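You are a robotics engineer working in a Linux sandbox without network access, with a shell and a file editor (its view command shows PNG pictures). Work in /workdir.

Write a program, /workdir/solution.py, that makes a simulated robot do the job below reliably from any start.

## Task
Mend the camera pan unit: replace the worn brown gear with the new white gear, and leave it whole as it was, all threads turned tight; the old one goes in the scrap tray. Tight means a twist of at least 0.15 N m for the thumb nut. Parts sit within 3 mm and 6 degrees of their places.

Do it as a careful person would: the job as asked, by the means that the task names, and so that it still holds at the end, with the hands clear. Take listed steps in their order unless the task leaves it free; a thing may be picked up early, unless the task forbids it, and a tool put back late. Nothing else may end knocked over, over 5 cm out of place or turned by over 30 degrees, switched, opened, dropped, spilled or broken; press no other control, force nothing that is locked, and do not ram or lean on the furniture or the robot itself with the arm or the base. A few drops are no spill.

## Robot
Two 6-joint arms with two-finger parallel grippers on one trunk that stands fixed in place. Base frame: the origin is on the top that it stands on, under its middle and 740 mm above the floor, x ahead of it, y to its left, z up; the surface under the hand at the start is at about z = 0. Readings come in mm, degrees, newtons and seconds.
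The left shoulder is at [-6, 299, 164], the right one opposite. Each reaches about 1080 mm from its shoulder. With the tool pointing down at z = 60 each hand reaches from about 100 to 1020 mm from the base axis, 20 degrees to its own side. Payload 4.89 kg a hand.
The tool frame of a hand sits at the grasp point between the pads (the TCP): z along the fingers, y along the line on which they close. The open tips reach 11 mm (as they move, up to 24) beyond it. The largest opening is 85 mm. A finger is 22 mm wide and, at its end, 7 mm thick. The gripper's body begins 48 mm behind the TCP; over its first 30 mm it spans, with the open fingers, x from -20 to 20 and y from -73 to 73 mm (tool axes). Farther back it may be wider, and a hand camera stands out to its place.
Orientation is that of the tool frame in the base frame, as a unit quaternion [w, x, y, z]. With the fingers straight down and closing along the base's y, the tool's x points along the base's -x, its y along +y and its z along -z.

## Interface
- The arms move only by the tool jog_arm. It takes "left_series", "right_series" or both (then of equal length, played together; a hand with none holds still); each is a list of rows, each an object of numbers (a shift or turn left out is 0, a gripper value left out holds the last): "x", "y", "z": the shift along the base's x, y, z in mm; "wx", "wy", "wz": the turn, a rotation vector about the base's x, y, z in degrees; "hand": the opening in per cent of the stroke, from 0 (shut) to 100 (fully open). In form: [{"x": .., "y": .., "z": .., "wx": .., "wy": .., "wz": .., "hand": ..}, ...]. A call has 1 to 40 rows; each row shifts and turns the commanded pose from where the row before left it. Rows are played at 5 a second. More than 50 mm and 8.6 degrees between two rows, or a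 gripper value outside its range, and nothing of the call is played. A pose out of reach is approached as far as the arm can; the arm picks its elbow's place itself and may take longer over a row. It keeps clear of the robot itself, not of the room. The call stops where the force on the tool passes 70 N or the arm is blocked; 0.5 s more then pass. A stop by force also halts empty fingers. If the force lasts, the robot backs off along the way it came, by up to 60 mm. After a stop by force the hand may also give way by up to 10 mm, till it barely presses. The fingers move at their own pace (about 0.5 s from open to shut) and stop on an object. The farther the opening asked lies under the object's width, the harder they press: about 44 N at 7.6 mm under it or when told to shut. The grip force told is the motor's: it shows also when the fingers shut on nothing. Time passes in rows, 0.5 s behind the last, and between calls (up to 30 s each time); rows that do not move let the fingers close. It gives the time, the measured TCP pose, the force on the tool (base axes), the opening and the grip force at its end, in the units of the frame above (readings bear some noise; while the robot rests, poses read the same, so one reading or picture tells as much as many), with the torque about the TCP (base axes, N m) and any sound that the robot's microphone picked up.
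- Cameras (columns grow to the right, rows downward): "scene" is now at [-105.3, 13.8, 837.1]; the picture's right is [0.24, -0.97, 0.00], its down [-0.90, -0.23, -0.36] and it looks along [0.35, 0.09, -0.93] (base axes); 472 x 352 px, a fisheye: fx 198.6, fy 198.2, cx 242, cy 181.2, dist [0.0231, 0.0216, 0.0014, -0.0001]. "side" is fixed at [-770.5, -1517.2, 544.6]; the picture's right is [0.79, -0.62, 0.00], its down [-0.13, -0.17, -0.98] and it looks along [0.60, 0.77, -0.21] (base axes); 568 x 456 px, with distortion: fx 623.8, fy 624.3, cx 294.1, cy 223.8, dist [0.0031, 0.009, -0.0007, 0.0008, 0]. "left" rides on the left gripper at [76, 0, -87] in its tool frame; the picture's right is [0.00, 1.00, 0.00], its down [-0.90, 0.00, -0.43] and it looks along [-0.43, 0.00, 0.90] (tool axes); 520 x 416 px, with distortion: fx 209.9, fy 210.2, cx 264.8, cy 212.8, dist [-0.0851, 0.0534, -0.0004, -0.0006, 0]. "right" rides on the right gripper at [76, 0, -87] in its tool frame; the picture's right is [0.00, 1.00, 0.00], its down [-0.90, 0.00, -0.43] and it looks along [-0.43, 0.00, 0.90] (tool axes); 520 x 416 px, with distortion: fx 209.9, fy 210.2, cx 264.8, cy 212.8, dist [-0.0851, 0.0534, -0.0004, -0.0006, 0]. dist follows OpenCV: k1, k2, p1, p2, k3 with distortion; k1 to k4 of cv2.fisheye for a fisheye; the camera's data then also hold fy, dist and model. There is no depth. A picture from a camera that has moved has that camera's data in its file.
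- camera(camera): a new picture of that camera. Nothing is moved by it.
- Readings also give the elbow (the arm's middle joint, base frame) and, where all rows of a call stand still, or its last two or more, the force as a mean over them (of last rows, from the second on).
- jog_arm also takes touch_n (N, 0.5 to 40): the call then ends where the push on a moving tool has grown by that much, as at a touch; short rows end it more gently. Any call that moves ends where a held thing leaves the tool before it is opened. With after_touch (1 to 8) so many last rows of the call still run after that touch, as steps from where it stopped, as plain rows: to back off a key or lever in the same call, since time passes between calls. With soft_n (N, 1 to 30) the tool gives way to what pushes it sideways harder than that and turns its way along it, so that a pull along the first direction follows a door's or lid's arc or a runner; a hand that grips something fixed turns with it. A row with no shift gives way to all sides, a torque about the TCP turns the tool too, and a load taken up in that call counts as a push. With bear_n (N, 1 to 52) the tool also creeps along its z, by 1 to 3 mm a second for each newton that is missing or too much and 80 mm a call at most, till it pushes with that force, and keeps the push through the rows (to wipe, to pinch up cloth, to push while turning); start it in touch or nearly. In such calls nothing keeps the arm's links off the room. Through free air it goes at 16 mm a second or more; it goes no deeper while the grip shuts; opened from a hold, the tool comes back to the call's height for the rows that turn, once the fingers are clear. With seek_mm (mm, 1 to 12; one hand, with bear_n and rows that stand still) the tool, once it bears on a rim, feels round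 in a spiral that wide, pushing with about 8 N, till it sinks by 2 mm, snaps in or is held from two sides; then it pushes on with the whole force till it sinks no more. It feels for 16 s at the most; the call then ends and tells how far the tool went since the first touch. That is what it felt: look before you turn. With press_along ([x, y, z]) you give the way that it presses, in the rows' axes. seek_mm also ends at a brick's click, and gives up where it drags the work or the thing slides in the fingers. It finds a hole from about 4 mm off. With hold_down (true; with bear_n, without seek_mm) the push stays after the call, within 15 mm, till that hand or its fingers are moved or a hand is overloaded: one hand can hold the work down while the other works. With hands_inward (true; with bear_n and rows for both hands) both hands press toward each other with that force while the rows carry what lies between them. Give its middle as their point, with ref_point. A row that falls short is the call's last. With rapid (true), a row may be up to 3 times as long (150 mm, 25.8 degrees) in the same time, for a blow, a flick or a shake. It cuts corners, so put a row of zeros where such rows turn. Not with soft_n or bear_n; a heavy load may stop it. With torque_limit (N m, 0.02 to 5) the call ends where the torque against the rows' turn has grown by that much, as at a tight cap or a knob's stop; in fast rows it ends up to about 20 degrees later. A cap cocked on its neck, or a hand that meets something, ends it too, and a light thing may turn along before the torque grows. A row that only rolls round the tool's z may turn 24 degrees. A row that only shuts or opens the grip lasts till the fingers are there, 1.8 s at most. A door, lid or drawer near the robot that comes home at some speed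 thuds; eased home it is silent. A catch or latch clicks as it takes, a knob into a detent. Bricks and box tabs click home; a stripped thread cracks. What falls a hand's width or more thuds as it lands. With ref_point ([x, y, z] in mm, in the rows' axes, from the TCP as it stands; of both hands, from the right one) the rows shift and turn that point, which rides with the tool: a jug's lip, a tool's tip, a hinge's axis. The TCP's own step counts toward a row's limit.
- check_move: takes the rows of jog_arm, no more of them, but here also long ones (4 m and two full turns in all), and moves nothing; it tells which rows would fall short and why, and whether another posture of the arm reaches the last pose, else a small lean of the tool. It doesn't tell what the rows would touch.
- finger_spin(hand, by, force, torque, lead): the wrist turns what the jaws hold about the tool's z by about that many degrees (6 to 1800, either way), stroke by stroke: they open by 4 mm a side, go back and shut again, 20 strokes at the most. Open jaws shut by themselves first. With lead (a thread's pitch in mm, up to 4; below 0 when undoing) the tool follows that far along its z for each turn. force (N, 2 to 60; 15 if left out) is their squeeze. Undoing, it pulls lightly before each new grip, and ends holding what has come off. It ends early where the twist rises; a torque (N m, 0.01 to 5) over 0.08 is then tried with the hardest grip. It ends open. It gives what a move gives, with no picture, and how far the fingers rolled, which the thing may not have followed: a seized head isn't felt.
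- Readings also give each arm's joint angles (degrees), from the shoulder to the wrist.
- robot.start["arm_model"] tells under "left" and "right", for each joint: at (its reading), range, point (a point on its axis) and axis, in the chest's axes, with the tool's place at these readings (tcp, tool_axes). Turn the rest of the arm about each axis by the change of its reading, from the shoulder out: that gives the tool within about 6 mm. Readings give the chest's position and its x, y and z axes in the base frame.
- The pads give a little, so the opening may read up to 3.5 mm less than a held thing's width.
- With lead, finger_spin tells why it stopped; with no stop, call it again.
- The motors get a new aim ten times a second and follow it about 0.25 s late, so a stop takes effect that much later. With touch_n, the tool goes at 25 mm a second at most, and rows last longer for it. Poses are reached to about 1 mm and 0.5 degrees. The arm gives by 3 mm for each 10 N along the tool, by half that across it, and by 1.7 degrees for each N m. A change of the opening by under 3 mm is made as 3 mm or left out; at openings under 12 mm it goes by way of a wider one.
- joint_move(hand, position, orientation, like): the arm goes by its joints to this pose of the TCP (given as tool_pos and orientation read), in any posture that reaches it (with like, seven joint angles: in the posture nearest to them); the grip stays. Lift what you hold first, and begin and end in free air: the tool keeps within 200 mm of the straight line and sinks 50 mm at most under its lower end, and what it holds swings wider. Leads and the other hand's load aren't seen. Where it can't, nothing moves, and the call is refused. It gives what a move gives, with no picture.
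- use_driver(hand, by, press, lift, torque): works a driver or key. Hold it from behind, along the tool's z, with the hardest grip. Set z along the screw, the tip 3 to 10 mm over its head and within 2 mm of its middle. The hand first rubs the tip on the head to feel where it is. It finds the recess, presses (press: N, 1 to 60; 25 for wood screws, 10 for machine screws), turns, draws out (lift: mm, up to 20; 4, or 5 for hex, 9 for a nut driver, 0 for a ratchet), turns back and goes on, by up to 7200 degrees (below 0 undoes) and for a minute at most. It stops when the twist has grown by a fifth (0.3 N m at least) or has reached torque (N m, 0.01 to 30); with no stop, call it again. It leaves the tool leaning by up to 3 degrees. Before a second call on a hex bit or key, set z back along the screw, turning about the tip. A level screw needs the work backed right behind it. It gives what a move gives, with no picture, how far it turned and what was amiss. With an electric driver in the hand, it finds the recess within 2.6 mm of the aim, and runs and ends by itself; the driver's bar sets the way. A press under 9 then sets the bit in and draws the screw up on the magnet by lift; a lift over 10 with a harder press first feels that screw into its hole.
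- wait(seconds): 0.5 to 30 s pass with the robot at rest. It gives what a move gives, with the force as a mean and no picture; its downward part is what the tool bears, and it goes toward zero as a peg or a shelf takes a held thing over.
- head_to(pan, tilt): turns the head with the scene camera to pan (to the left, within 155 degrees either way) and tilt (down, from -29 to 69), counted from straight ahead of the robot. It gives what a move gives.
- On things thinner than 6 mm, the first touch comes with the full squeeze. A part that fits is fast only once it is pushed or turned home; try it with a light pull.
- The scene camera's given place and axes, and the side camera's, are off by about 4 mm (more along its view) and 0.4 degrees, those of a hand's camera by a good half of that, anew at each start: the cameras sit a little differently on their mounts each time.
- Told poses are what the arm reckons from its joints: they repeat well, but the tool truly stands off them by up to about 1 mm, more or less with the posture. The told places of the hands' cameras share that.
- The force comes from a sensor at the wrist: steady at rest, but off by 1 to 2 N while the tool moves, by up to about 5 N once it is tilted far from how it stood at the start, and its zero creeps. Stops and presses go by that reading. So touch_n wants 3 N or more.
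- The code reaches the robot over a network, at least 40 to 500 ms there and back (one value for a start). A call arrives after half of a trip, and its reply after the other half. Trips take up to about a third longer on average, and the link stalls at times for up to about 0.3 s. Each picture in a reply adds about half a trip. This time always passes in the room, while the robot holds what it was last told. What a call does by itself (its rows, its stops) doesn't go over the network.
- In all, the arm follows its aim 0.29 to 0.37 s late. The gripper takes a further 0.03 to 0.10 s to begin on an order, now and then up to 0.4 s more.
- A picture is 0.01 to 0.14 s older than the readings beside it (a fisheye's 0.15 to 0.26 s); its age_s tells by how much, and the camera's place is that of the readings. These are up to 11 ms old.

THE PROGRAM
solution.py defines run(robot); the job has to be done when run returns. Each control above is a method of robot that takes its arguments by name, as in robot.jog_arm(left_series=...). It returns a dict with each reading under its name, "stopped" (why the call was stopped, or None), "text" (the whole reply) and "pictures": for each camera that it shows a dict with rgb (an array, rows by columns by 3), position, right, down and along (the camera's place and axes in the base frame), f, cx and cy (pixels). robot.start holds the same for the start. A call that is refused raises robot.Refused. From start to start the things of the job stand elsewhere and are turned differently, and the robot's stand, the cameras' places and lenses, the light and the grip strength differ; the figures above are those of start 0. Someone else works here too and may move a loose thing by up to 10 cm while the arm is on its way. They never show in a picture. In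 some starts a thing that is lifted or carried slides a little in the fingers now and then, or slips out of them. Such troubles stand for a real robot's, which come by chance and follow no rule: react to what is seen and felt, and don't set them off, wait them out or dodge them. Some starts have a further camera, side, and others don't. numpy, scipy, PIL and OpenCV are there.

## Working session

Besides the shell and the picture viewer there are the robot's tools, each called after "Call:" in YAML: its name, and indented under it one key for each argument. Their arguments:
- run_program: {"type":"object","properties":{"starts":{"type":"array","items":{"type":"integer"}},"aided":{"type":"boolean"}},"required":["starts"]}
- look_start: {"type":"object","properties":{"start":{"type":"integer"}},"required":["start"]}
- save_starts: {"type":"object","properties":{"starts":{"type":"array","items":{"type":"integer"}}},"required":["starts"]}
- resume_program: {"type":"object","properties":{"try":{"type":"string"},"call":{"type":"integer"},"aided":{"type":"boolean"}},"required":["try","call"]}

Start 0 reads:
t: 0.0
left_tool_pos: [561.0, -4.7, 352.5]
left_orientation: [-0.001, 0.0, 1.0, 0.0]
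left_wrist_force: [0.0, 0.0, 0.0]
left_moment: [0.0, 0.0, 0.0]
left_grip_width: 85.3
left_gripper_force: 0.1
left_joint angles: [28.5, 21.1, 0.0, 63.9, 84.9, 90.0, 28.5]
left_elbow: [191.0, 341.0, 561.1]
right_tool_pos: [468.4, -598.2, 312.6]
right_orientation: [0.001, 0.001, 1.0, -0.001]
right_wrist_force: [0.0, 0.0, 0.0]
right_moment: [0.0, 0.0, 0.0]
right_grip_width: 85.3
right_gripper_force: 0.0
right_joint angles: [-41.1, -9.0, 0.0, 103.3, 94.4, 90.0, -41.0]
right_elbow: [14.1, -370.9, 583.9]
chest position: [0.2, -0.0, 164.0]
chest axes: [[1.0, 0.0, 0.0], [0.0, 1.0, 0.0], [0.0, 0.0, 1.0]]
head pan, tilt: [14.2, 68.8]
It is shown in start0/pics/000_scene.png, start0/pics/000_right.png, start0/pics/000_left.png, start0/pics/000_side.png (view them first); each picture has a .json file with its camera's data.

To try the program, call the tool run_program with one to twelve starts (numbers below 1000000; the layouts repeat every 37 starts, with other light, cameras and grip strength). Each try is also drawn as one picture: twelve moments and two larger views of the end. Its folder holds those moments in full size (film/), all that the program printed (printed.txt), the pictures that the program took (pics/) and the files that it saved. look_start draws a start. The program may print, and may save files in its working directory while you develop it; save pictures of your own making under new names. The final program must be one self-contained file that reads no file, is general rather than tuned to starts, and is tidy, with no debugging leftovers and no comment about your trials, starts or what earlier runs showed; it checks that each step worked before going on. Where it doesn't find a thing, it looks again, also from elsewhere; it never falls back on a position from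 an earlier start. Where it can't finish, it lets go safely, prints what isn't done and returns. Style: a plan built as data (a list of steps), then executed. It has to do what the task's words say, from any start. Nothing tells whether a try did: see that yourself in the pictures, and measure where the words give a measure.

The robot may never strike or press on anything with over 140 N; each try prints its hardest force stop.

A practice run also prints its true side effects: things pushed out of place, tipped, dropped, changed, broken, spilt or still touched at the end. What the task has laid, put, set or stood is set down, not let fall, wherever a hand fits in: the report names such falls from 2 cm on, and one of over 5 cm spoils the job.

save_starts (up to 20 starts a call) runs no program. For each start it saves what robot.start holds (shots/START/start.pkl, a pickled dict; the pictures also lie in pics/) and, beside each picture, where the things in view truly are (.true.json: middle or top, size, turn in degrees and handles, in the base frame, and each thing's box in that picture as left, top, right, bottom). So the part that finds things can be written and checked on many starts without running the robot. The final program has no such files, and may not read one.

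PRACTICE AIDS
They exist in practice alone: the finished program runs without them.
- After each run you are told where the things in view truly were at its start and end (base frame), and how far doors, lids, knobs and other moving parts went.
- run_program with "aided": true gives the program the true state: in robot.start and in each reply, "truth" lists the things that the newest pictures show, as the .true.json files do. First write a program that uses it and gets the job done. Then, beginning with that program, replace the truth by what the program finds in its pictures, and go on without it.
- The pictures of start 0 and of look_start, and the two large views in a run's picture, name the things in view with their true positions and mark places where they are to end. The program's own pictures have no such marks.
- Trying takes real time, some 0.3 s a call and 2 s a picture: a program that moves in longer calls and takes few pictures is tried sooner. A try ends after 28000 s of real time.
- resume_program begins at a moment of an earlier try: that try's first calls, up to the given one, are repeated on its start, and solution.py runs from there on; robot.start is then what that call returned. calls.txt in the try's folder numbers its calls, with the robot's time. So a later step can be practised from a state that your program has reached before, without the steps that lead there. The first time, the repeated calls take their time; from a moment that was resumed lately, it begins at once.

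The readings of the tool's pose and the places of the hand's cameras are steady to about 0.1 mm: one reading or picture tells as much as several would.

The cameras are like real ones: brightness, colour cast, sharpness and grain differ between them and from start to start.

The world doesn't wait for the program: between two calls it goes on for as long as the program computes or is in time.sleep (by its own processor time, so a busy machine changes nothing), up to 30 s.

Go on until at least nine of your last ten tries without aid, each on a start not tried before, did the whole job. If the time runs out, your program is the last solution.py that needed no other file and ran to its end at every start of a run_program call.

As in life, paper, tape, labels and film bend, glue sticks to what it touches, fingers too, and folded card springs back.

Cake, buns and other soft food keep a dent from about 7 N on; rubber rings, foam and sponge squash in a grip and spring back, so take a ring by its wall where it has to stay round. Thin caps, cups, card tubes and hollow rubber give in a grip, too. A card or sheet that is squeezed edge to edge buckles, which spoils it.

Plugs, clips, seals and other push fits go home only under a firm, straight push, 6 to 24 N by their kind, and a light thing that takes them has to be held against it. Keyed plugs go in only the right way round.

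```bash
cd /workdir; ls -laR . | head -60; cat start0/pics/*.json; nproc; free -g; python3 -c "import cv2, scipy, numpy; print(cv2.__version__, scipy.__version__, numpy.__version__)"
```

```text
.:
total 16
drwxr-xr-x  4 agent agent 4096 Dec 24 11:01 .
drwxr-xr-x 22 root  root  4096 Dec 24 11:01 ..
drwxr-xr-x  2 agent agent 4096 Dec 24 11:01 pics
drwxr-xr-x  3 agent agent 4096 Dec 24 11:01 start0

./pics:
total 8
drwxr-xr-x 2 agent agent 4096 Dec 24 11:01 .
drwxr-xr-x 4 agent agent 4096 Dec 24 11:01 ..

./start0:
total 12
drwxr-xr-x 3 agent agent 4096 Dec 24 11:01 .
drwxr-xr-x 4 agent agent 4096 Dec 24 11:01 ..
drwxr-xr-x 2 agent agent 4096 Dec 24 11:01 pics

./start0/pics:
total 1104
drwxr-xr-x 2 agent agent   4096 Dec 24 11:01 .
drwxr-xr-x 3 agent agent   4096 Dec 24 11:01 ..
-rw-r--r-- 1 agent agent    271 Jan  1  1970 000_left.json
-rw-r--r-- 1 agent agent 244115 Jan  1  1970 000_left.png
-rw-r--r-- 1 agent agent    273 Jan  1  1970 000_right.json
-rw-r--r-- 1 agent agent 226822 Jan  1  1970 000_right.png
-rw-r--r-- 1 agent agent    270 Jan  1  1970 000_scene.json
-rw-r--r-- 1 agent agent 239225 Jan  1  1970 000_scene.png
-rw-r--r-- 1 agent agent    273 Jan  1  1970 000_side.json
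-rw-r--r-- 1 agent agent 387719 Jan  1  1970 000_side.png
{"position": [486.1, -3.4, 439.1], "right": [0.0003, 1.0, 0.0003], "down": [0.9037, -0.0004, 0.4283], "along": [0.4283, 0.0002, -0.9037], "f": 209.9, "cx": 264.8, "cy": 212.8, "fy": 210.2, "dist": [-0.0851, 0.0534, -0.0004, -0.0006, 0], "model": "radial", "age_s": 0.044}{"position": [392.3, -597.7, 400.2], "right": [0.0017, 1.0, -0.0013], "down": [0.9027, -0.0009, 0.4302], "along": [0.4302, -0.002, -0.9027], "f": 209.9, "cx": 264.8, "cy": 212.8, "fy": 210.2, "dist": [-0.0851, 0.0534, -0.0004, -0.0006, 0], "model": "radial", "age_s": 0.02}{"position": [-105.3, 13.8, 837.1], "right": [0.2448, -0.9696, 0.0], "down": [-0.9037, -0.2282, -0.3624], "along": [0.3513, 0.0887, -0.932], "f": 198.6, "cx": 242.0, "cy": 181.2, "fy": 198.2, "dist": [0.0231, 0.0216, 0.0014, -0.0001], "model": "fisheye", "age_s": 0.174}{"position": [-770.5, -1517.2, 544.6], "right": [0.7854, -0.619, 0.0], "down": [-0.1324, -0.168, -0.9768], "along": [0.6047, 0.7672, -0.2139], "f": 623.8, "cx": 294.1, "cy": 223.8, "fy": 624.3, "dist": [0.0031, 0.009, -0.0007, 0.0008, 0], "model": "radial", "age_s": 0.053}2
               total        used        free      shared  buff/cache   available
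Mem:               3           0           3           0           0           3
Swap:              0           0           0
4.12.0 1.16.1 2.3.5
```

View /workdir/start0/pics/000_scene.png

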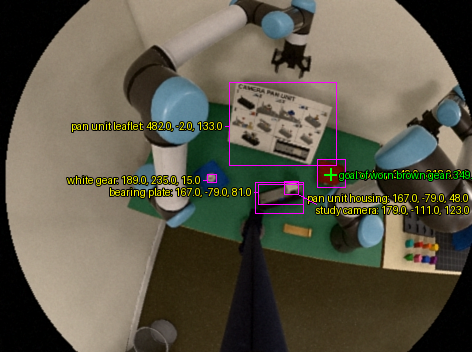

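View /workdir/start0/pics/000_left.png

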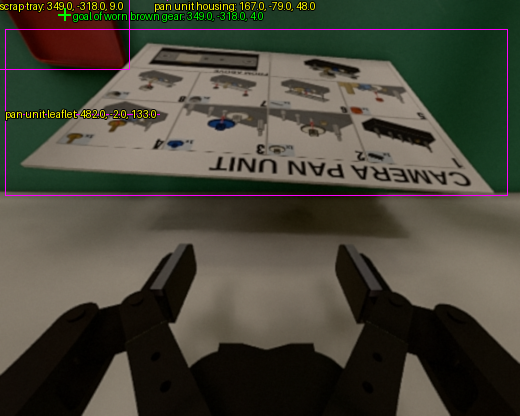

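View /workdir/start0/pics/000_right.png

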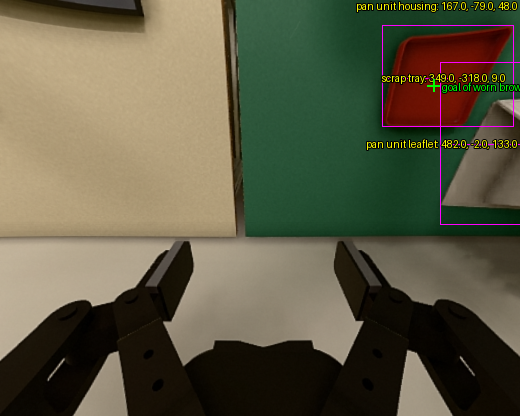

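View /workdir/start0/pics/000_side.png

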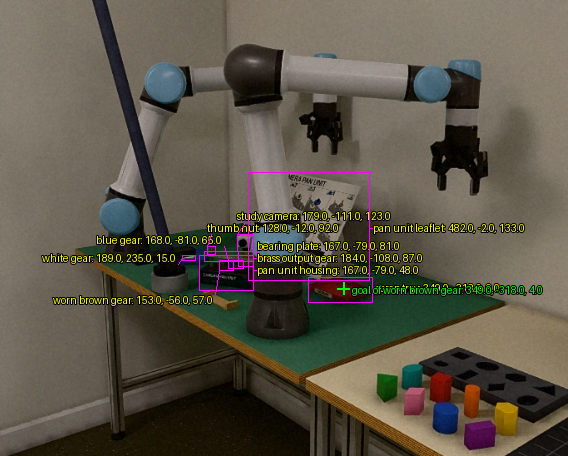

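Call:
save_starts:
  starts: [0,1,2,3,4,5,6,7,8,9,10,11,12,13,14,15,16,17,18,19]

```text
shots/0: start.pkl, pics/000_scene.true.json, pics/000_right.true.json, pics/000_left.true.json, pics/000_side.true.json
shots/1: start.pkl, pics/000_scene.true.json, pics/000_right.true.json, pics/000_left.true.json, pics/000_side.true.json
shots/2: start.pkl, pics/000_scene.true.json, pics/000_right.true.json, pics/000_left.true.json, pics/000_side.true.json
shots/3: start.pkl, pics/000_scene.true.json, pics/000_right.true.json, pics/000_left.true.json, pics/000_side.true.json
shots/4: start.pkl, pics/000_scene.true.json, pics/000_right.true.json, pics/000_left.true.json, pics/000_side.true.json
shots/5: start.pkl, pics/000_scene.true.json, pics/000_right.true.json, pics/000_left.true.json, pics/000_side.true.json
shots/6: start.pkl, pics/000_scene.true.json, pics/000_right.true.json, pics/000_left.true.json, pics/000_side.true.json
shots/7: start.pkl, pics/000_scene.true.json, pics/000_right.true.json, pics/000_left.true.json, pics/000_side.true.json
shots/8: start.pkl, pics/000_scene.true.json, pics/000_right.true.json, pics/000_left.true.json, pics/000_side.true.json
shots/9: start.pkl, pics/000_scene.true.json, pics/000_right.true.json, pics/000_left.true.json, pics/000_side.true.json
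shots/10: start.pkl, pics/000_scene.true.json, pics/000_right.true.json, pics/000_left.true.json, pics/000_side.true.json
shots/11: start.pkl, pics/000_scene.true.json, pics/000_right.true.json, pics/000_left.true.json, pics/000_side.true.json
shots/12: start.pkl, pics/000_scene.true.json, pics/000_right.true.json, pics/000_left.true.json, pics/000_side.true.json
shots/13: start.pkl, pics/000_scene.true.json, pics/000_right.true.json, pics/000_left.true.json, pics/000_side.true.json
shots/14: start.pkl, pics/000_scene.true.json, pics/000_right.true.json, pics/000_left.true.json, pics/000_side.true.json
shots/15: start.pkl, pics/000_scene.true.json, pics/000_right.true.json, pics/000_left.true.json, pics/000_side.true.json
shots/16: start.pkl, pics/000_scene.true.json, pics/000_right.true.json, pics/000_left.true.json, pics/000_side.true.json
shots/17: start.pkl, pics/000_scene.true.json, pics/000_right.true.json, pics/000_left.true.json, pics/000_side.true.json
shots/18: start.pkl, pics/000_scene.true.json, pics/000_right.true.json, pics/000_left.true.json, pics/000_side.true.json
shots/19: start.pkl, pics/000_scene.true.json, pics/000_right.true.json, pics/000_left.true.json, pics/000_side.true.json
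```

Call:
look_start:
  start: 1

```text
t: 0.0
left_tool_pos: [523.0, 594.9, 369.0]
left_orientation: [0.0, 0.0, 1.0, 0.0]
left_wrist_force: [0.0, 0.0, 0.0]
left_moment: [0.0, 0.0, 0.0]
left_grip_width: 85.2
left_gripper_force: 0.1
left_joint angles: [-36.4, -2.0, 0.0, 88.8, 86.8, 90.0, -36.5]
left_elbow: [52.0, 404.8, 589.0]
right_tool_pos: [474.6, -11.1, 293.9]
right_orientation: [0.0, 0.001, 1.0, 0.0]
right_wrist_force: [0.0, 0.0, 0.0]
right_moment: [0.0, 0.0, 0.0]
right_grip_width: 85.2
right_gripper_force: 0.1
right_joint angles: [31.3, 10.5, 0.0, 86.3, 96.8, 90.0, 31.4]
right_elbow: [121.9, -374.2, 582.0]
chest position: [0.0, 0.1, 164.1]
chest axes: [[1.0, -0.0004, 0.0], [0.0004, 1.0, 0.0], [0.0, 0.0, 1.0]]
head pan, tilt: [25.6, 68.8]
pictures: runs/002_start1/pics/000_scene.png, runs/002_start1/pics/000_right.png, runs/002_start1/pics/000_left.png, runs/002_start1/pics/000_side.png
```

Call:
save_starts:
  starts: [20,21,22,23,24,25,26,27,28,29,30,31,32,33,34,35,36]

```text
shots/20: start.pkl, pics/000_scene.true.json, pics/000_right.true.json, pics/000_left.true.json, pics/000_side.true.json
shots/21: start.pkl, pics/000_scene.true.json, pics/000_right.true.json, pics/000_left.true.json, pics/000_side.true.json
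shots/22: start.pkl, pics/000_scene.true.json, pics/000_right.true.json, pics/000_left.true.json, pics/000_side.true.json
shots/23: start.pkl, pics/000_scene.true.json, pics/000_right.true.json, pics/000_left.true.json, pics/000_side.true.json
shots/24: start.pkl, pics/000_scene.true.json, pics/000_right.true.json, pics/000_left.true.json, pics/000_side.true.json
shots/25: start.pkl, pics/000_scene.true.json, pics/000_right.true.json, pics/000_left.true.json, pics/000_side.true.json
shots/26: start.pkl, pics/000_scene.true.json, pics/000_right.true.json, pics/000_left.true.json, pics/000_side.true.json
shots/27: start.pkl, pics/000_scene.true.json, pics/000_right.true.json, pics/000_left.true.json, pics/000_side.true.json
shots/28: start.pkl, pics/000_scene.true.json, pics/000_right.true.json, pics/000_left.true.json, pics/000_side.true.json
shots/29: start.pkl, pics/000_scene.true.json, pics/000_right.true.json, pics/000_left.true.json, pics/000_side.true.json
shots/30: start.pkl, pics/000_scene.true.json, pics/000_right.true.json, pics/000_left.true.json, pics/000_side.true.json
shots/31: start.pkl, pics/000_scene.true.json, pics/000_right.true.json, pics/000_left.true.json, pics/000_side.true.json
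shots/32: start.pkl, pics/000_scene.true.json, pics/000_right.true.json, pics/000_left.true.json, pics/000_side.true.json
shots/33: start.pkl, pics/000_scene.true.json, pics/000_right.true.json, pics/000_left.true.json, pics/000_side.true.json
shots/34: start.pkl, pics/000_scene.true.json, pics/000_right.true.json, pics/000_left.true.json, pics/000_side.true.json
shots/35: start.pkl, pics/000_scene.true.json, pics/000_right.true.json, pics/000_left.true.json, pics/000_side.true.json
shots/36: start.pkl, pics/000_scene.true.json, pics/000_right.true.json, pics/000_left.true.json, pics/000_side.true.json
```

```bash
cd /workdir; ls shots/0 shots/0/pics; cat shots/0/pics/000_side.true.json; echo; cat shots/0/pics/000_scene.true.json; python3 -c "
import pickle
d=pickle.load(open('shots/0/start.pkl','rb'))
for k,v in d.items():
    if k=='pictures':
        for c,p in v.items(): print(c,{a:(b if a!='rgb' else b.shape) for a,b in p.items()})
    else: print(k,v)
"
```

```text
shots/0:
pics
start.pkl

shots/0/pics:
000_left.json
000_left.png
000_left.true.json
000_right.json
000_right.png
000_right.true.json
000_scene.json
000_scene.png
000_scene.true.json
000_side.json
000_side.png
000_side.true.json
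{"time_s": 0.0, "things": [{"name": "pan unit housing", "centre": [167.0, -79.0, 48.0], "size": [190.0, 80.0, 96.0], "yaw": -59.0, "tilt": 0, "foot_top_z": [0.0, 96.0], "box": [199, 255, 253, 290]}, {"name": "white gear", "centre": [189.0, 235.0, 15.0], "size": [40.0, 40.0, 22.0], "yaw": -129.0, "tilt": 0, "foot_top_z": [4.0, 26.0], "box": [182, 255, 195, 260]}, {"name": "blue gear", "centre": [168.0, -81.0, 65.0], "size": [44.0, 44.0, 22.0], "yaw": -59.0, "tilt": 0, "foot_top_z": [54.0, 76.0], "box": [228, 260, 243, 268]}, {"name": "brass output gear", "centre": [184.0, -108.0, 87.0], "size": [48.0, 48.0, 50.0], "yaw": -59.0, "tilt": 0, "foot_top_z": [62.0, 112.0], "box": [238, 251, 253, 266]}, {"name": "bearing plate", "centre": [167.0, -79.0, 81.0], "size": [184.0, 40.0, 6.0], "yaw": -59.0, "tilt": 0, "foot_top_z": [78.0, 84.0], "box": [204, 251, 253, 261]}, {"name": "thumb nut", "centre": [128.0, -12.0, 92.0], "size": [22.0, 22.0, 18.0], "yaw": -59.0, "tilt": 0, "foot_top_z": [83.0, 101.0], "box": [207, 246, 215, 254]}, {"name": "study camera", "centre": [179.0, -111.0, 123.0], "size": [44.0, 44.0, 43.0], "yaw": -59.0, "tilt": 0, "foot_top_z": [101.0, 144.0], "box": [237, 234, 253, 251]}, {"name": "worn brown gear", "centre": [153.0, -56.0, 57.0], "size": [40.0, 40.0, 22.0], "yaw": -59.0, "tilt": 0, "foot_top_z": [46.0, 68.0], "box": [219, 260, 233, 270]}, {"name": "pan scrap", "top": [349.0, -318.0, 4.0], "size": [134.0, 114.0], "yaw": -90.0}, {"name": "pan unit leaflet", "centre": [482.0, -2.0, 133.0], "size": [420.0, 193.0, 265.0], "yaw": -93.0, "tilt": 0, "foot_top_z": [0.0, 265.0], "box": [248, 172, 369, 280]}, {"name": "scrap tray", "centre": [349.0, -318.0, 9.0], "size": [140.0, 120.0, 18.0], "yaw": -90.0, "tilt": 0, "foot_top_z": [0.0, 18.0], "box": [308, 277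, 372, 302]}]}
{"time_s": 0.0, "things": [{"name": "pan unit housing", "centre": [167.0, -79.0, 48.0], "size": [190.0, 80.0, 96.0], "yaw": -59.0, "tilt": 0, "foot_top_z": [0.0, 96.0], "box": [255, 182, 303, 213]}, {"name": "white gear", "centre": [189.0, 235.0, 15.0], "size": [40.0, 40.0, 22.0], "yaw": -129.0, "tilt": 0, "foot_top_z": [4.0, 26.0], "box": [207, 174, 216, 182]}, {"name": "blue gear", "centre": [168.0, -81.0, 65.0], "size": [44.0, 44.0, 22.0], "yaw": -59.0, "tilt": 0, "foot_top_z": [54.0, 76.0]}, {"name": "brass output gear", "centre": [184.0, -108.0, 87.0], "size": [48.0, 48.0, 50.0], "yaw": -59.0, "tilt": 0, "foot_top_z": [62.0, 112.0]}, {"name": "bearing plate", "centre": [167.0, -79.0, 81.0], "size": [184.0, 40.0, 6.0], "yaw": -59.0, "tilt": 0, "foot_top_z": [78.0, 84.0], "box": [258, 184, 303, 204]}, {"name": "thumb nut", "centre": [128.0, -12.0, 92.0], "size": [22.0, 22.0, 18.0], "yaw": -59.0, "tilt": 0, "foot_top_z": [83.0, 101.0]}, {"name": "study camera", "centre": [179.0, -111.0, 123.0], "size": [44.0, 44.0, 43.0], "yaw": -59.0, "tilt": 0, "foot_top_z": [101.0, 144.0], "box": [284, 181, 298, 194]}, {"name": "worn brown gear", "centre": [153.0, -56.0, 57.0], "size": [40.0, 40.0, 22.0], "yaw": -59.0, "tilt": 0, "foot_top_z": [46.0, 68.0]}, {"name": "pan scrap", "top": [349.0, -318.0, 4.0], "size": [134.0, 114.0], "yaw": -90.0}, {"name": "pan unit leaflet", "centre": [482.0, -2.0, 133.0], "size": [420.0, 193.0, 265.0], "yaw": -93.0, "tilt": 0, "foot_top_z": [0.0, 265.0], "box": [229, 82, 336, 165]}, {"name": "scrap tray", "centre": [349.0, -318.0, 9.0], "size": [140.0, 120.0, 18.0], "yaw": -90.0, "tilt": 0, "foot_top_z": [0.0, 18.0], "box": [317, 159, 345, 187]}]}stopped None
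text t: 0.0
left_tool_pos: [561.0, -4.7, 352.5]
left_orientation: [-0.001, 0.0, 1.0, 0.0]
left_wrist_force: [0.0, 0.0, 0.0]
left_moment: [0.0, 0.0, 0.0]
left_grip_width: 85.3
left_gripper_force: 0.1
left_joint angles: [28.5, 21.1, 0.0, 63.9, 84.9, 90.0, 28.5]
left_elbow: [191.0, 341.0, 561.1]
right_tool_pos: [468.4, -598.2, 312.6]
right_orientation: [0.001, 0.001, 1.0, -0.001]
right_wrist_force: [0.0, 0.0, 0.0]
right_moment: [0.0, 0.0, 0.0]
right_grip_width: 85.3
right_gripper_force: 0.0
right_joint angles: [-41.1, -9.0, 0.0, 103.3, 94.4, 90.0, -41.0]
right_elbow: [14.1, -370.9, 583.9]
chest position: [0.2, -0.0, 164.0]
chest axes: [[1.0, 0.0, 0.0], [0.0, 1.0, 0.0], [0.0, 0.0, 1.0]]
head pan, tilt: [14.2, 68.8]
t 0.0
left_tool_pos [561.0, -4.7, 352.5]
left_orientation [-0.001, 0.0, 1.0, 0.0]
left_wrist_force [0.0, 0.0, 0.0]
left_moment [0.0, 0.0, 0.0]
left_grip_width 85.3
left_gripper_force 0.1
left_joint angles [28.5, 21.1, 0.0, 63.9, 84.9, 90.0, 28.5]
left_elbow [191.0, 341.0, 561.1]
right_tool_pos [468.4, -598.2, 312.6]
right_orientation [0.001, 0.001, 1.0, -0.001]
right_wrist_force [0.0, 0.0, 0.0]
right_moment [0.0, 0.0, 0.0]
right_grip_width 85.3
right_gripper_force 0.0
right_joint angles [-41.1, -9.0, 0.0, 103.3, 94.4, 90.0, -41.0]
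right_elbow [14.1, -370.9, 583.9]
chest position [0.2, -0.0, 164.0]
chest axes [[1.0, 0.0, 0.0], [0.0, 1.0, 0.0], [0.0, 0.0, 1.0]]
head pan, tilt [14.2, 68.8]
scene {'position': array([-105.3,   13.8,  837.1]), 'right': array([ 0.2448, -0.9696,  0.    ]), 'down': array([-0.9037, -0.2282, -0.3624]), 'along': array([ 0.3513,  0.0887, -0.932 ]), 'f': 198.6, 'cx': 242.0, 'cy': 181.2, 'fy': 198.2, 'dist': array([ 0.0231,  0.0216,  0.0014, -0.0001]), 'model': 'fisheye', 'age_s': 0.174, 'rgb': (352, 472, 3)}
right {'position': array([ 392.3, -597.7,  400.2]), 'right': array([ 0.0017,  1.    , -0.0013]), 'down': array([ 9.027e-01, -9.000e-04,  4.302e-01]), 'along': array([ 0.4302, -0.002 , -0.9027]), 'f': 209.9, 'cx': 264.8, 'cy': 212.8, 'fy': 210.2, 'dist': array([-0.0851,  0.0534, -0.0004, -0.0006,  0.    ]), 'model': 'radial', 'age_s': 0.02, 'rgb': (416, 520, 3)}
left {'position': array([486.1,  -3.4, 439.1]), 'right': array([3.e-04, 1.e+00, 3.e-04]), 'down': array([ 9.037e-01, -4.000e-04,  4.283e-01]), 'along': array([ 4.283e-01,  2.000e-04, -9.037e-01]), 'f': 209.9, 'cx': 264.8, 'cy': 212.8, 'fy': 210.2, 'dist': array([-0.0851,  0.0534, -0.0004, -0.0006,  0.    ]), 'model': 'radial', 'age_s': 0.044, 'rgb': (416, 520, 3)}
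side {'position': array([ -770.5, -1517.2,   544.6]), 'right': array([ 0.7854, -0.619 ,  0.    ]), 'down': array([-0.1324, -0.168 , -0.9768]), 'along': array([ 0.6047,  0.7672, -0.2139]), 'f': 623.8, 'cx': 294.1, 'cy': 223.8, 'fy': 624.3, 'dist': array([ 0.0031,  0.009 , -0.0007,  0.0008,  0.    ]), 'model': 'radial', 'age_s': 0.053, 'rgb': (456, 568, 3)}
arm_model {'left': {'at': [28.51, 21.07, 0.0, 63.94, 84.93, 90.0, 28.52], 'range': [[-170.0, 170.0], [-95.0, 112.0], [0.0, 0.0], [2.0, 164.0], [-66.0, 273.0], [-170.0, 170.0], [-175.0, 175.0]], 'point': [[60.0, 420.0, 0.0], [-5.9, 298.7, 0.0], [-5.9, 298.7, 0.0], [190.9, 340.9, 396.6], [534.1, 154.5, 430.7], [473.4, 42.9, 430.7], [561.2, -4.8, 330.6]], 'axis': [[0.0, 0.0, -1.0], [0.4774, 0.8787, 0.0], [0.0, 0.0, 0.0], [0.4774, 0.8787, 0.0], [-0.4774, -0.8787, 0.0], [0.8787, -0.4774, -0.0013], [0.0011, -0.0007, 1.0]], 'slides': [False, False, False, False, False, False, False], 'tcp': [561.0, -4.7, 188.6], 'tool_axes': [[-1.0, -0.0001, 0.0011], [-0.0001, 1.0, 0.0007], [-0.0011, 0.0007, -1.0]]}, 'right': {'at': [-41.09, -9.01, 0.0, 103.26, 94.36, 89.98, -41.01], 'range': [[-170.0, 170.0], [-95.0, 112.0], [0.0, 0.0], [2.0, 164.0], [-66.0, 273.0], [-170.0, 170.0], [-175.0, 175.0]], 'point': [[60.0, -420.0, 0.0], [150.7, -316.0, 0.0], [150.7, -316.0, 0.0], [14.5, -371.0, 419.8], [309.1, -627.9, 390.7], [392.6, -532.2, 390.7], [468.1, -598.0, 290.9]], 'axis': [[0.0, 0.0, 1.0], [0.6572, 0.7537, 0.0], [0.0, 0.0, 0.0], [0.6572, 0.7537, 0.0], [-0.6572, -0.7537, 0.0], [-0.7537, 0.6572, -0.0019], [0.0016, -0.001, -1.0]], 'slides': [False, False, False, False, False, False, False], 'tcp': [468.3, -598.2, 148.9], 'tool_axes': [[-1.0, 0.0013, -0.0016], [0.0013, 1.0, -0.001], [0.0016, -0.001, -1.0]]}}
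```

View /workdir/runs/002_start1/pics/000_scene.png

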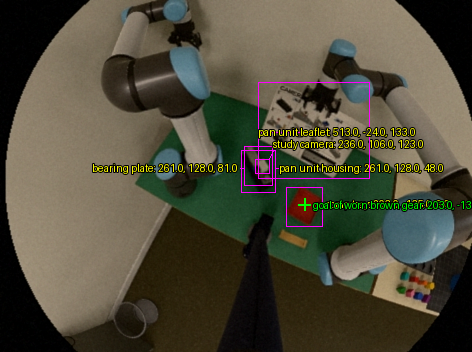

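```bash
cd /workdir; cat > tab.py <<'E'
import json,glob,pickle,numpy as np
for s in range(37):
    T={}
    for f in glob.glob(f'shots/{s}/pics/*.true.json'):
        for t in json.load(open(f))['things']: T[t['name']]=t
    d=pickle.load(open(f'shots/{s}/start.pkl','rb'))
    def g(n):
        t=T.get(n)
        if not t: return '      -        '
        return '%4d %4d y%4d'%(t['centre'][0],t['centre'][1],t['yaw'])
    print(s,'H',g('pan unit housing'),'| W',g('white gear'),'| S',g('scrap tray'),'| L',g('pan unit leaflet'),'| l',np.round(d['left_tool_pos']),'r',np.round(d['right_tool_pos']), len(T), d['head pan, tilt'], list(d['pictures']))
    if s in (0,1,2,3): print(list(T))
E
python3 tab.py
```

```text
0 H  167  -79 y -59 | W  189  235 y-129 | S  349 -318 y -90 | L  482   -2 y -93 | l [561.  -5. 352.] r [ 468. -598.  313.] 11 [14.2, 68.8] ['scene', 'right', 'left', 'side']
['pan unit housing', 'white gear', 'blue gear', 'brass output gear', 'bearing plate', 'thumb nut', 'study camera', 'worn brown gear', 'pan scrap', 'pan unit leaflet', 'scrap tray']
1 H  261  128 y-129 | W  200  379 y -87 | S  203 -135 y  -6 | L  513  -24 y -95 | l [523. 595. 369.] r [475. -11. 294.] 11 [25.6, 68.8] ['scene', 'right', 'left', 'side']
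['pan unit housing', 'white gear', 'blue gear', 'brass output gear', 'bearing plate', 'thumb nut', 'study camera', 'worn brown gear', 'pan scrap', 'pan unit leaflet', 'scrap tray']
2 H  146 -116 y-104 | W  133  127 y -92 | S  286 -430 y -75 | L  405  -35 y -93 | l [474. -12. 330.] r [ 370. -422.  369.] 11 [-36.3, 68.8] ['scene', 'right', 'left', 'side']
['pan unit housing', 'white gear', 'blue gear', 'brass output gear', 'bearing plate', 'thumb nut', 'study camera', 'worn brown gear', 'pan scrap', 'pan unit leaflet', 'scrap tray']
3 H  192 -149 y -34 | W  174  156 y-105 | S       -         | L  487  -35 y -84 | l [559. -42. 308.] r [ 426. -610.  394.] 10 [-42.3, 68.8] ['scene', 'right', 'left', 'side']
['pan unit housing', 'white gear', 'blue gear', 'brass output gear', 'bearing plate', 'thumb nut', 'study camera', 'worn brown gear', 'pan scrap', 'pan unit leaflet']
4 H  234    0 y -87 | W  223  213 y -84 | S       -         | L  520   38 y -87 | l [528. 190. 317.] r [ 502. -253.  378.] 11 [-24.8, 55.3] ['scene', 'right', 'left', 'side']
5 H  176  -38 y -24 | W  116  250 y -93 | S       -         | L  496  -48 y -90 | l [559.  53. 370.] r [ 550. -582.  350.] 10 [-38.1, 68.8] ['scene', 'right', 'left', 'side']
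6 H  216   53 y-130 | W  172  253 y-104 | S       -         | L  463  -84 y -95 | l [548. 387. 339.] r [466. -94. 372.] 10 [-11.1, 60.2] ['scene', 'right', 'left', 'side']
7 H  206   24 y -27 | W  107  270 y -88 | S       -         | L  457   14 y -94 | l [533. 174. 395.] r [ 502. -249.  380.] 10 [-40.4, 68.8] ['scene', 'right', 'left', 'side']
8 H  248 -164 y-110 | W  181  235 y-102 | S  253 -381 y-120 | L  499 -156 y -97 | l [384. -53. 332.] r [ 455. -628.  311.] 11 [3.8, 56.2] ['scene', 'right', 'left', 'side']
9 H  168   31 y-112 | W  248  320 y -65 | S       -         | L  500 -108 y -84 | l [497. 261. 394.] r [ 512. -229.  376.] 10 [-1.1, 66.6] ['scene', 'right', 'left', 'side']
10 H  199  105 y -62 | W  190  360 y -90 | S       -         | L  423   69 y -93 | l [442. 346. 305.] r [474. -24. 344.] 11 [-0.3, 68.8] ['scene', 'right', 'left', 'side']
11 H  243   72 y-109 | W  287  286 y -68 | S  253 -167 y-166 | L  474  -73 y -86 | l [475. 298. 291.] r [ 546. -130.  305.] 12 [-31.0, 67.5] ['scene', 'right', 'left', 'side']
12 H  211  -89 y-113 | W  305  303 y -61 | S  217 -365 y-129 | L  513   44 y -91 | l [561.   3. 353.] r [ 395. -486.  396.] 11 [-40.9, 68.8] ['scene', 'right', 'left', 'side']
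13 H  245  -33 y-113 | W  141  206 y-126 | S       -         | L  437  -81 y -91 | l [541. 147. 327.] r [ 593. -480.  380.] 10 [0.0, 60.1] ['scene', 'right', 'left', 'side']
14 H  161  -58 y -33 | W  173  223 y -60 | S       -         | L  473 -203 y -95 | l [562.  -5. 312.] r [ 465. -471.  321.] 10 [-25.5, 67.5] ['scene', 'right', 'left', 'side']
15 H  193   34 y -91 | W  208  227 y-104 | S  330 -328 y -88 | L  487   99 y -77 | l [556. 222. 310.] r [ 585. -259.  303.] 11 [-43.0, 68.8] ['scene', 'right', 'left', 'side']
16 H  256  -56 y 104 | W   22 -232 y  76 | S       -         | L       -         | l [551. 106. 324.] r [ 477. -295.  313.] 10 [-6.6, 51.4] ['scene', 'right', 'left', 'side']
17 H  182  -89 y-141 | W  213  152 y-117 | S       -         | L  491  -83 y -97 | l [560. -34. 317.] r [ 481. -523.  384.] 10 [-17.1, 66.6] ['scene', 'right', 'left', 'side']
18 H  175  -37 y-114 | W  192  221 y -54 | S  250 -335 y -69 | L  475  -91 y -84 | l [560.  30. 304.] r [ 515. -409.  297.] 11 [13.2, 62.9] ['scene', 'right', 'left', 'side']
19 H  160   66 y -61 | W  233  320 y-101 | S       -         | L  485   55 y -77 | l [455. 427. 351.] r [561. -30. 344.] 11 [-6.5, 68.8] ['scene', 'right', 'left', 'side']
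20 H  180    4 y   8 | W  152 -175 y  75 | S       -         | L       -         | l [590. 404. 311.] r [467. -88. 379.] 9 [25.3, 52.8] ['scene', 'right', 'left', 'side']
21 H  178   75 y-164 | W  189  253 y -75 | S       -         | L  458  -66 y -97 | l [457. 326. 296.] r [ 541. -147.  373.] 11 [-1.1, 60.4] ['scene', 'right', 'left', 'side']
22 H  243  -62 y-138 | W  119  226 y-127 | S  251 -252 y -92 | L  504   72 y -95 | l [561.  11. 308.] r [ 439. -349.  370.] 11 [3.6, 47.5] ['scene', 'right', 'left', 'side']
23 H  314   18 y -82 | W  318  254 y -82 | S       -         | L  503  -86 y -95 | l [508. 238. 326.] r [ 520. -209.  329.] 11 [18.7, 50.0] ['scene', 'right', 'left', 'side']
24 H  139  -37 y -79 | W  141  226 y -50 | S  238 -289 y -74 | L  465  -72 y -91 | l [388.  28. 375.] r [ 417. -473.  328.] 11 [-6.7, 69.7] ['scene', 'right', 'left', 'side']
25 H  248 -112 y -38 | W  228  160 y-110 | S  249 -440 y-118 | L  473 -222 y -89 | l [557. -63. 306.] r [ 406. -468.  349.] 11 [-19.8, 52.4] ['scene', 'right', 'left', 'side']
26 H  157   22 y -79 | W  327  304 y-113 | S  179 -195 y-131 | L  412  -36 y -97 | l [560. 292. 313.] r [ 516. -223.  297.] 12 [-20.5, 63.8] ['scene', 'right', 'left', 'side']
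27 H  164  -52 y-138 | W  135  264 y -62 | S  275 -350 y-100 | L  407  -36 y -96 | l [474.   1. 322.] r [ 517. -540.  294.] 11 [-15.8, 68.8] ['scene', 'right', 'left', 'side']
28 H  185   87 y -98 | W  358  254 y -94 | S       -         | L  505 -131 y -92 | l [574. 476. 296.] r [556. -77. 360.] 11 [-17.5, 51.4] ['scene', 'right', 'left', 'side']
29 H  229  -50 y -68 | W  121  256 y -93 | S  230 -276 y -70 | L  468   30 y -78 | l [552.  99. 323.] r [ 448. -397.  348.] 11 [17.3, 58.8] ['scene', 'right', 'left', 'side']
30 H  193 -234 y-128 | W  295  178 y-128 | S       -         | L  442 -156 y -86 | l [466. -91. 336.] r [ 513. -283.  434.] 10 [-39.3, 68.8] ['scene', 'right', 'left', 'side']
31 H  153   -3 y -48 | W  292  311 y -93 | S  356 -352 y-108 | L  494    9 y -84 | l [554.  90. 314.] r [ 471. -378.  305.] 11 [-12.8, 68.8] ['scene', 'right', 'left', 'side']
32 H  286   86 y -93 | W  140  212 y -84 | S  191 -130 y-130 | L  462  -45 y -86 | l [583. 383. 324.] r [472. -44. 300.] 11 [4.1, 68.8] ['scene', 'right', 'left', 'side']
33 H  265   54 y -64 | W  221  278 y -68 | S       -         | L  477   45 y -87 | l [499. 256. 313.] r [ 590. -163.  318.] 11 [25.4, 60.4] ['scene', 'right', 'left', 'side']
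34 H  151   55 y -70 | W  205  279 y-104 | S       -         | L  441  -93 y -74 | l [553. 333. 295.] r [556. -78. 331.] 8 [-4.6, 68.8] ['scene', 'right', 'left', 'side']
35 H  152 -128 y -20 | W  310  199 y -83 | S  260 -389 y -84 | L  460 -247 y -95 | l [386. -44. 371.] r [ 377. -578.  307.] 12 [8.9, 60.6] ['scene', 'right', 'left', 'side']
36 H  171  109 y-147 | W  234  355 y-109 | S       -         | L  465   85 y -89 | l [479. 415. 296.] r [ 588. -110.  289.] 11 [-5.6, 68.8] ['scene', 'right', 'left', 'side']
```

```bash
cd /workdir; cat > mont.py <<'E'
import sys,cv2,numpy as np
def mont(files,out,cols=3,scale=1.0,labels=True):
    ims=[cv2.imread(f) for f in files]
    h=max(i.shape[0] for i in ims);w=max(i.shape[1] for i in ims)
    rows=(len(ims)+cols-1)//cols
    M=np.zeros((rows*h,cols*w,3),np.uint8)
    for k,i in enumerate(ims):
        i=i.copy()
        if labels: cv2.putText(i,'/'.join(files[k].split('/')[-3:]).replace('/pics','')[-34:],(4,14),0,0.45,(0,255,255),1)
        M[k//cols*h:k//cols*h+i.shape[0],k%cols*w:k%cols*w+i.shape[1]]=i
    if scale!=1: M=cv2.resize(M,None,fx=scale,fy=scale,interpolation=cv2.INTER_CUBIC if scale>1 else cv2.INTER_AREA)
    cv2.imwrite(out,M)
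if __name__=='__main__':
    mont(sys.argv[4:],sys.argv[1],int(sys.argv[2]),float(sys.argv[3]))
E
mkdir -p v; python3 mont.py v/a.png 4 1 $(for i in 0 1 2 3 4 5 6 7 8 9 10 11; do echo shots/$i/pics/000_scene.png; done)
```

```text
(no output)
```

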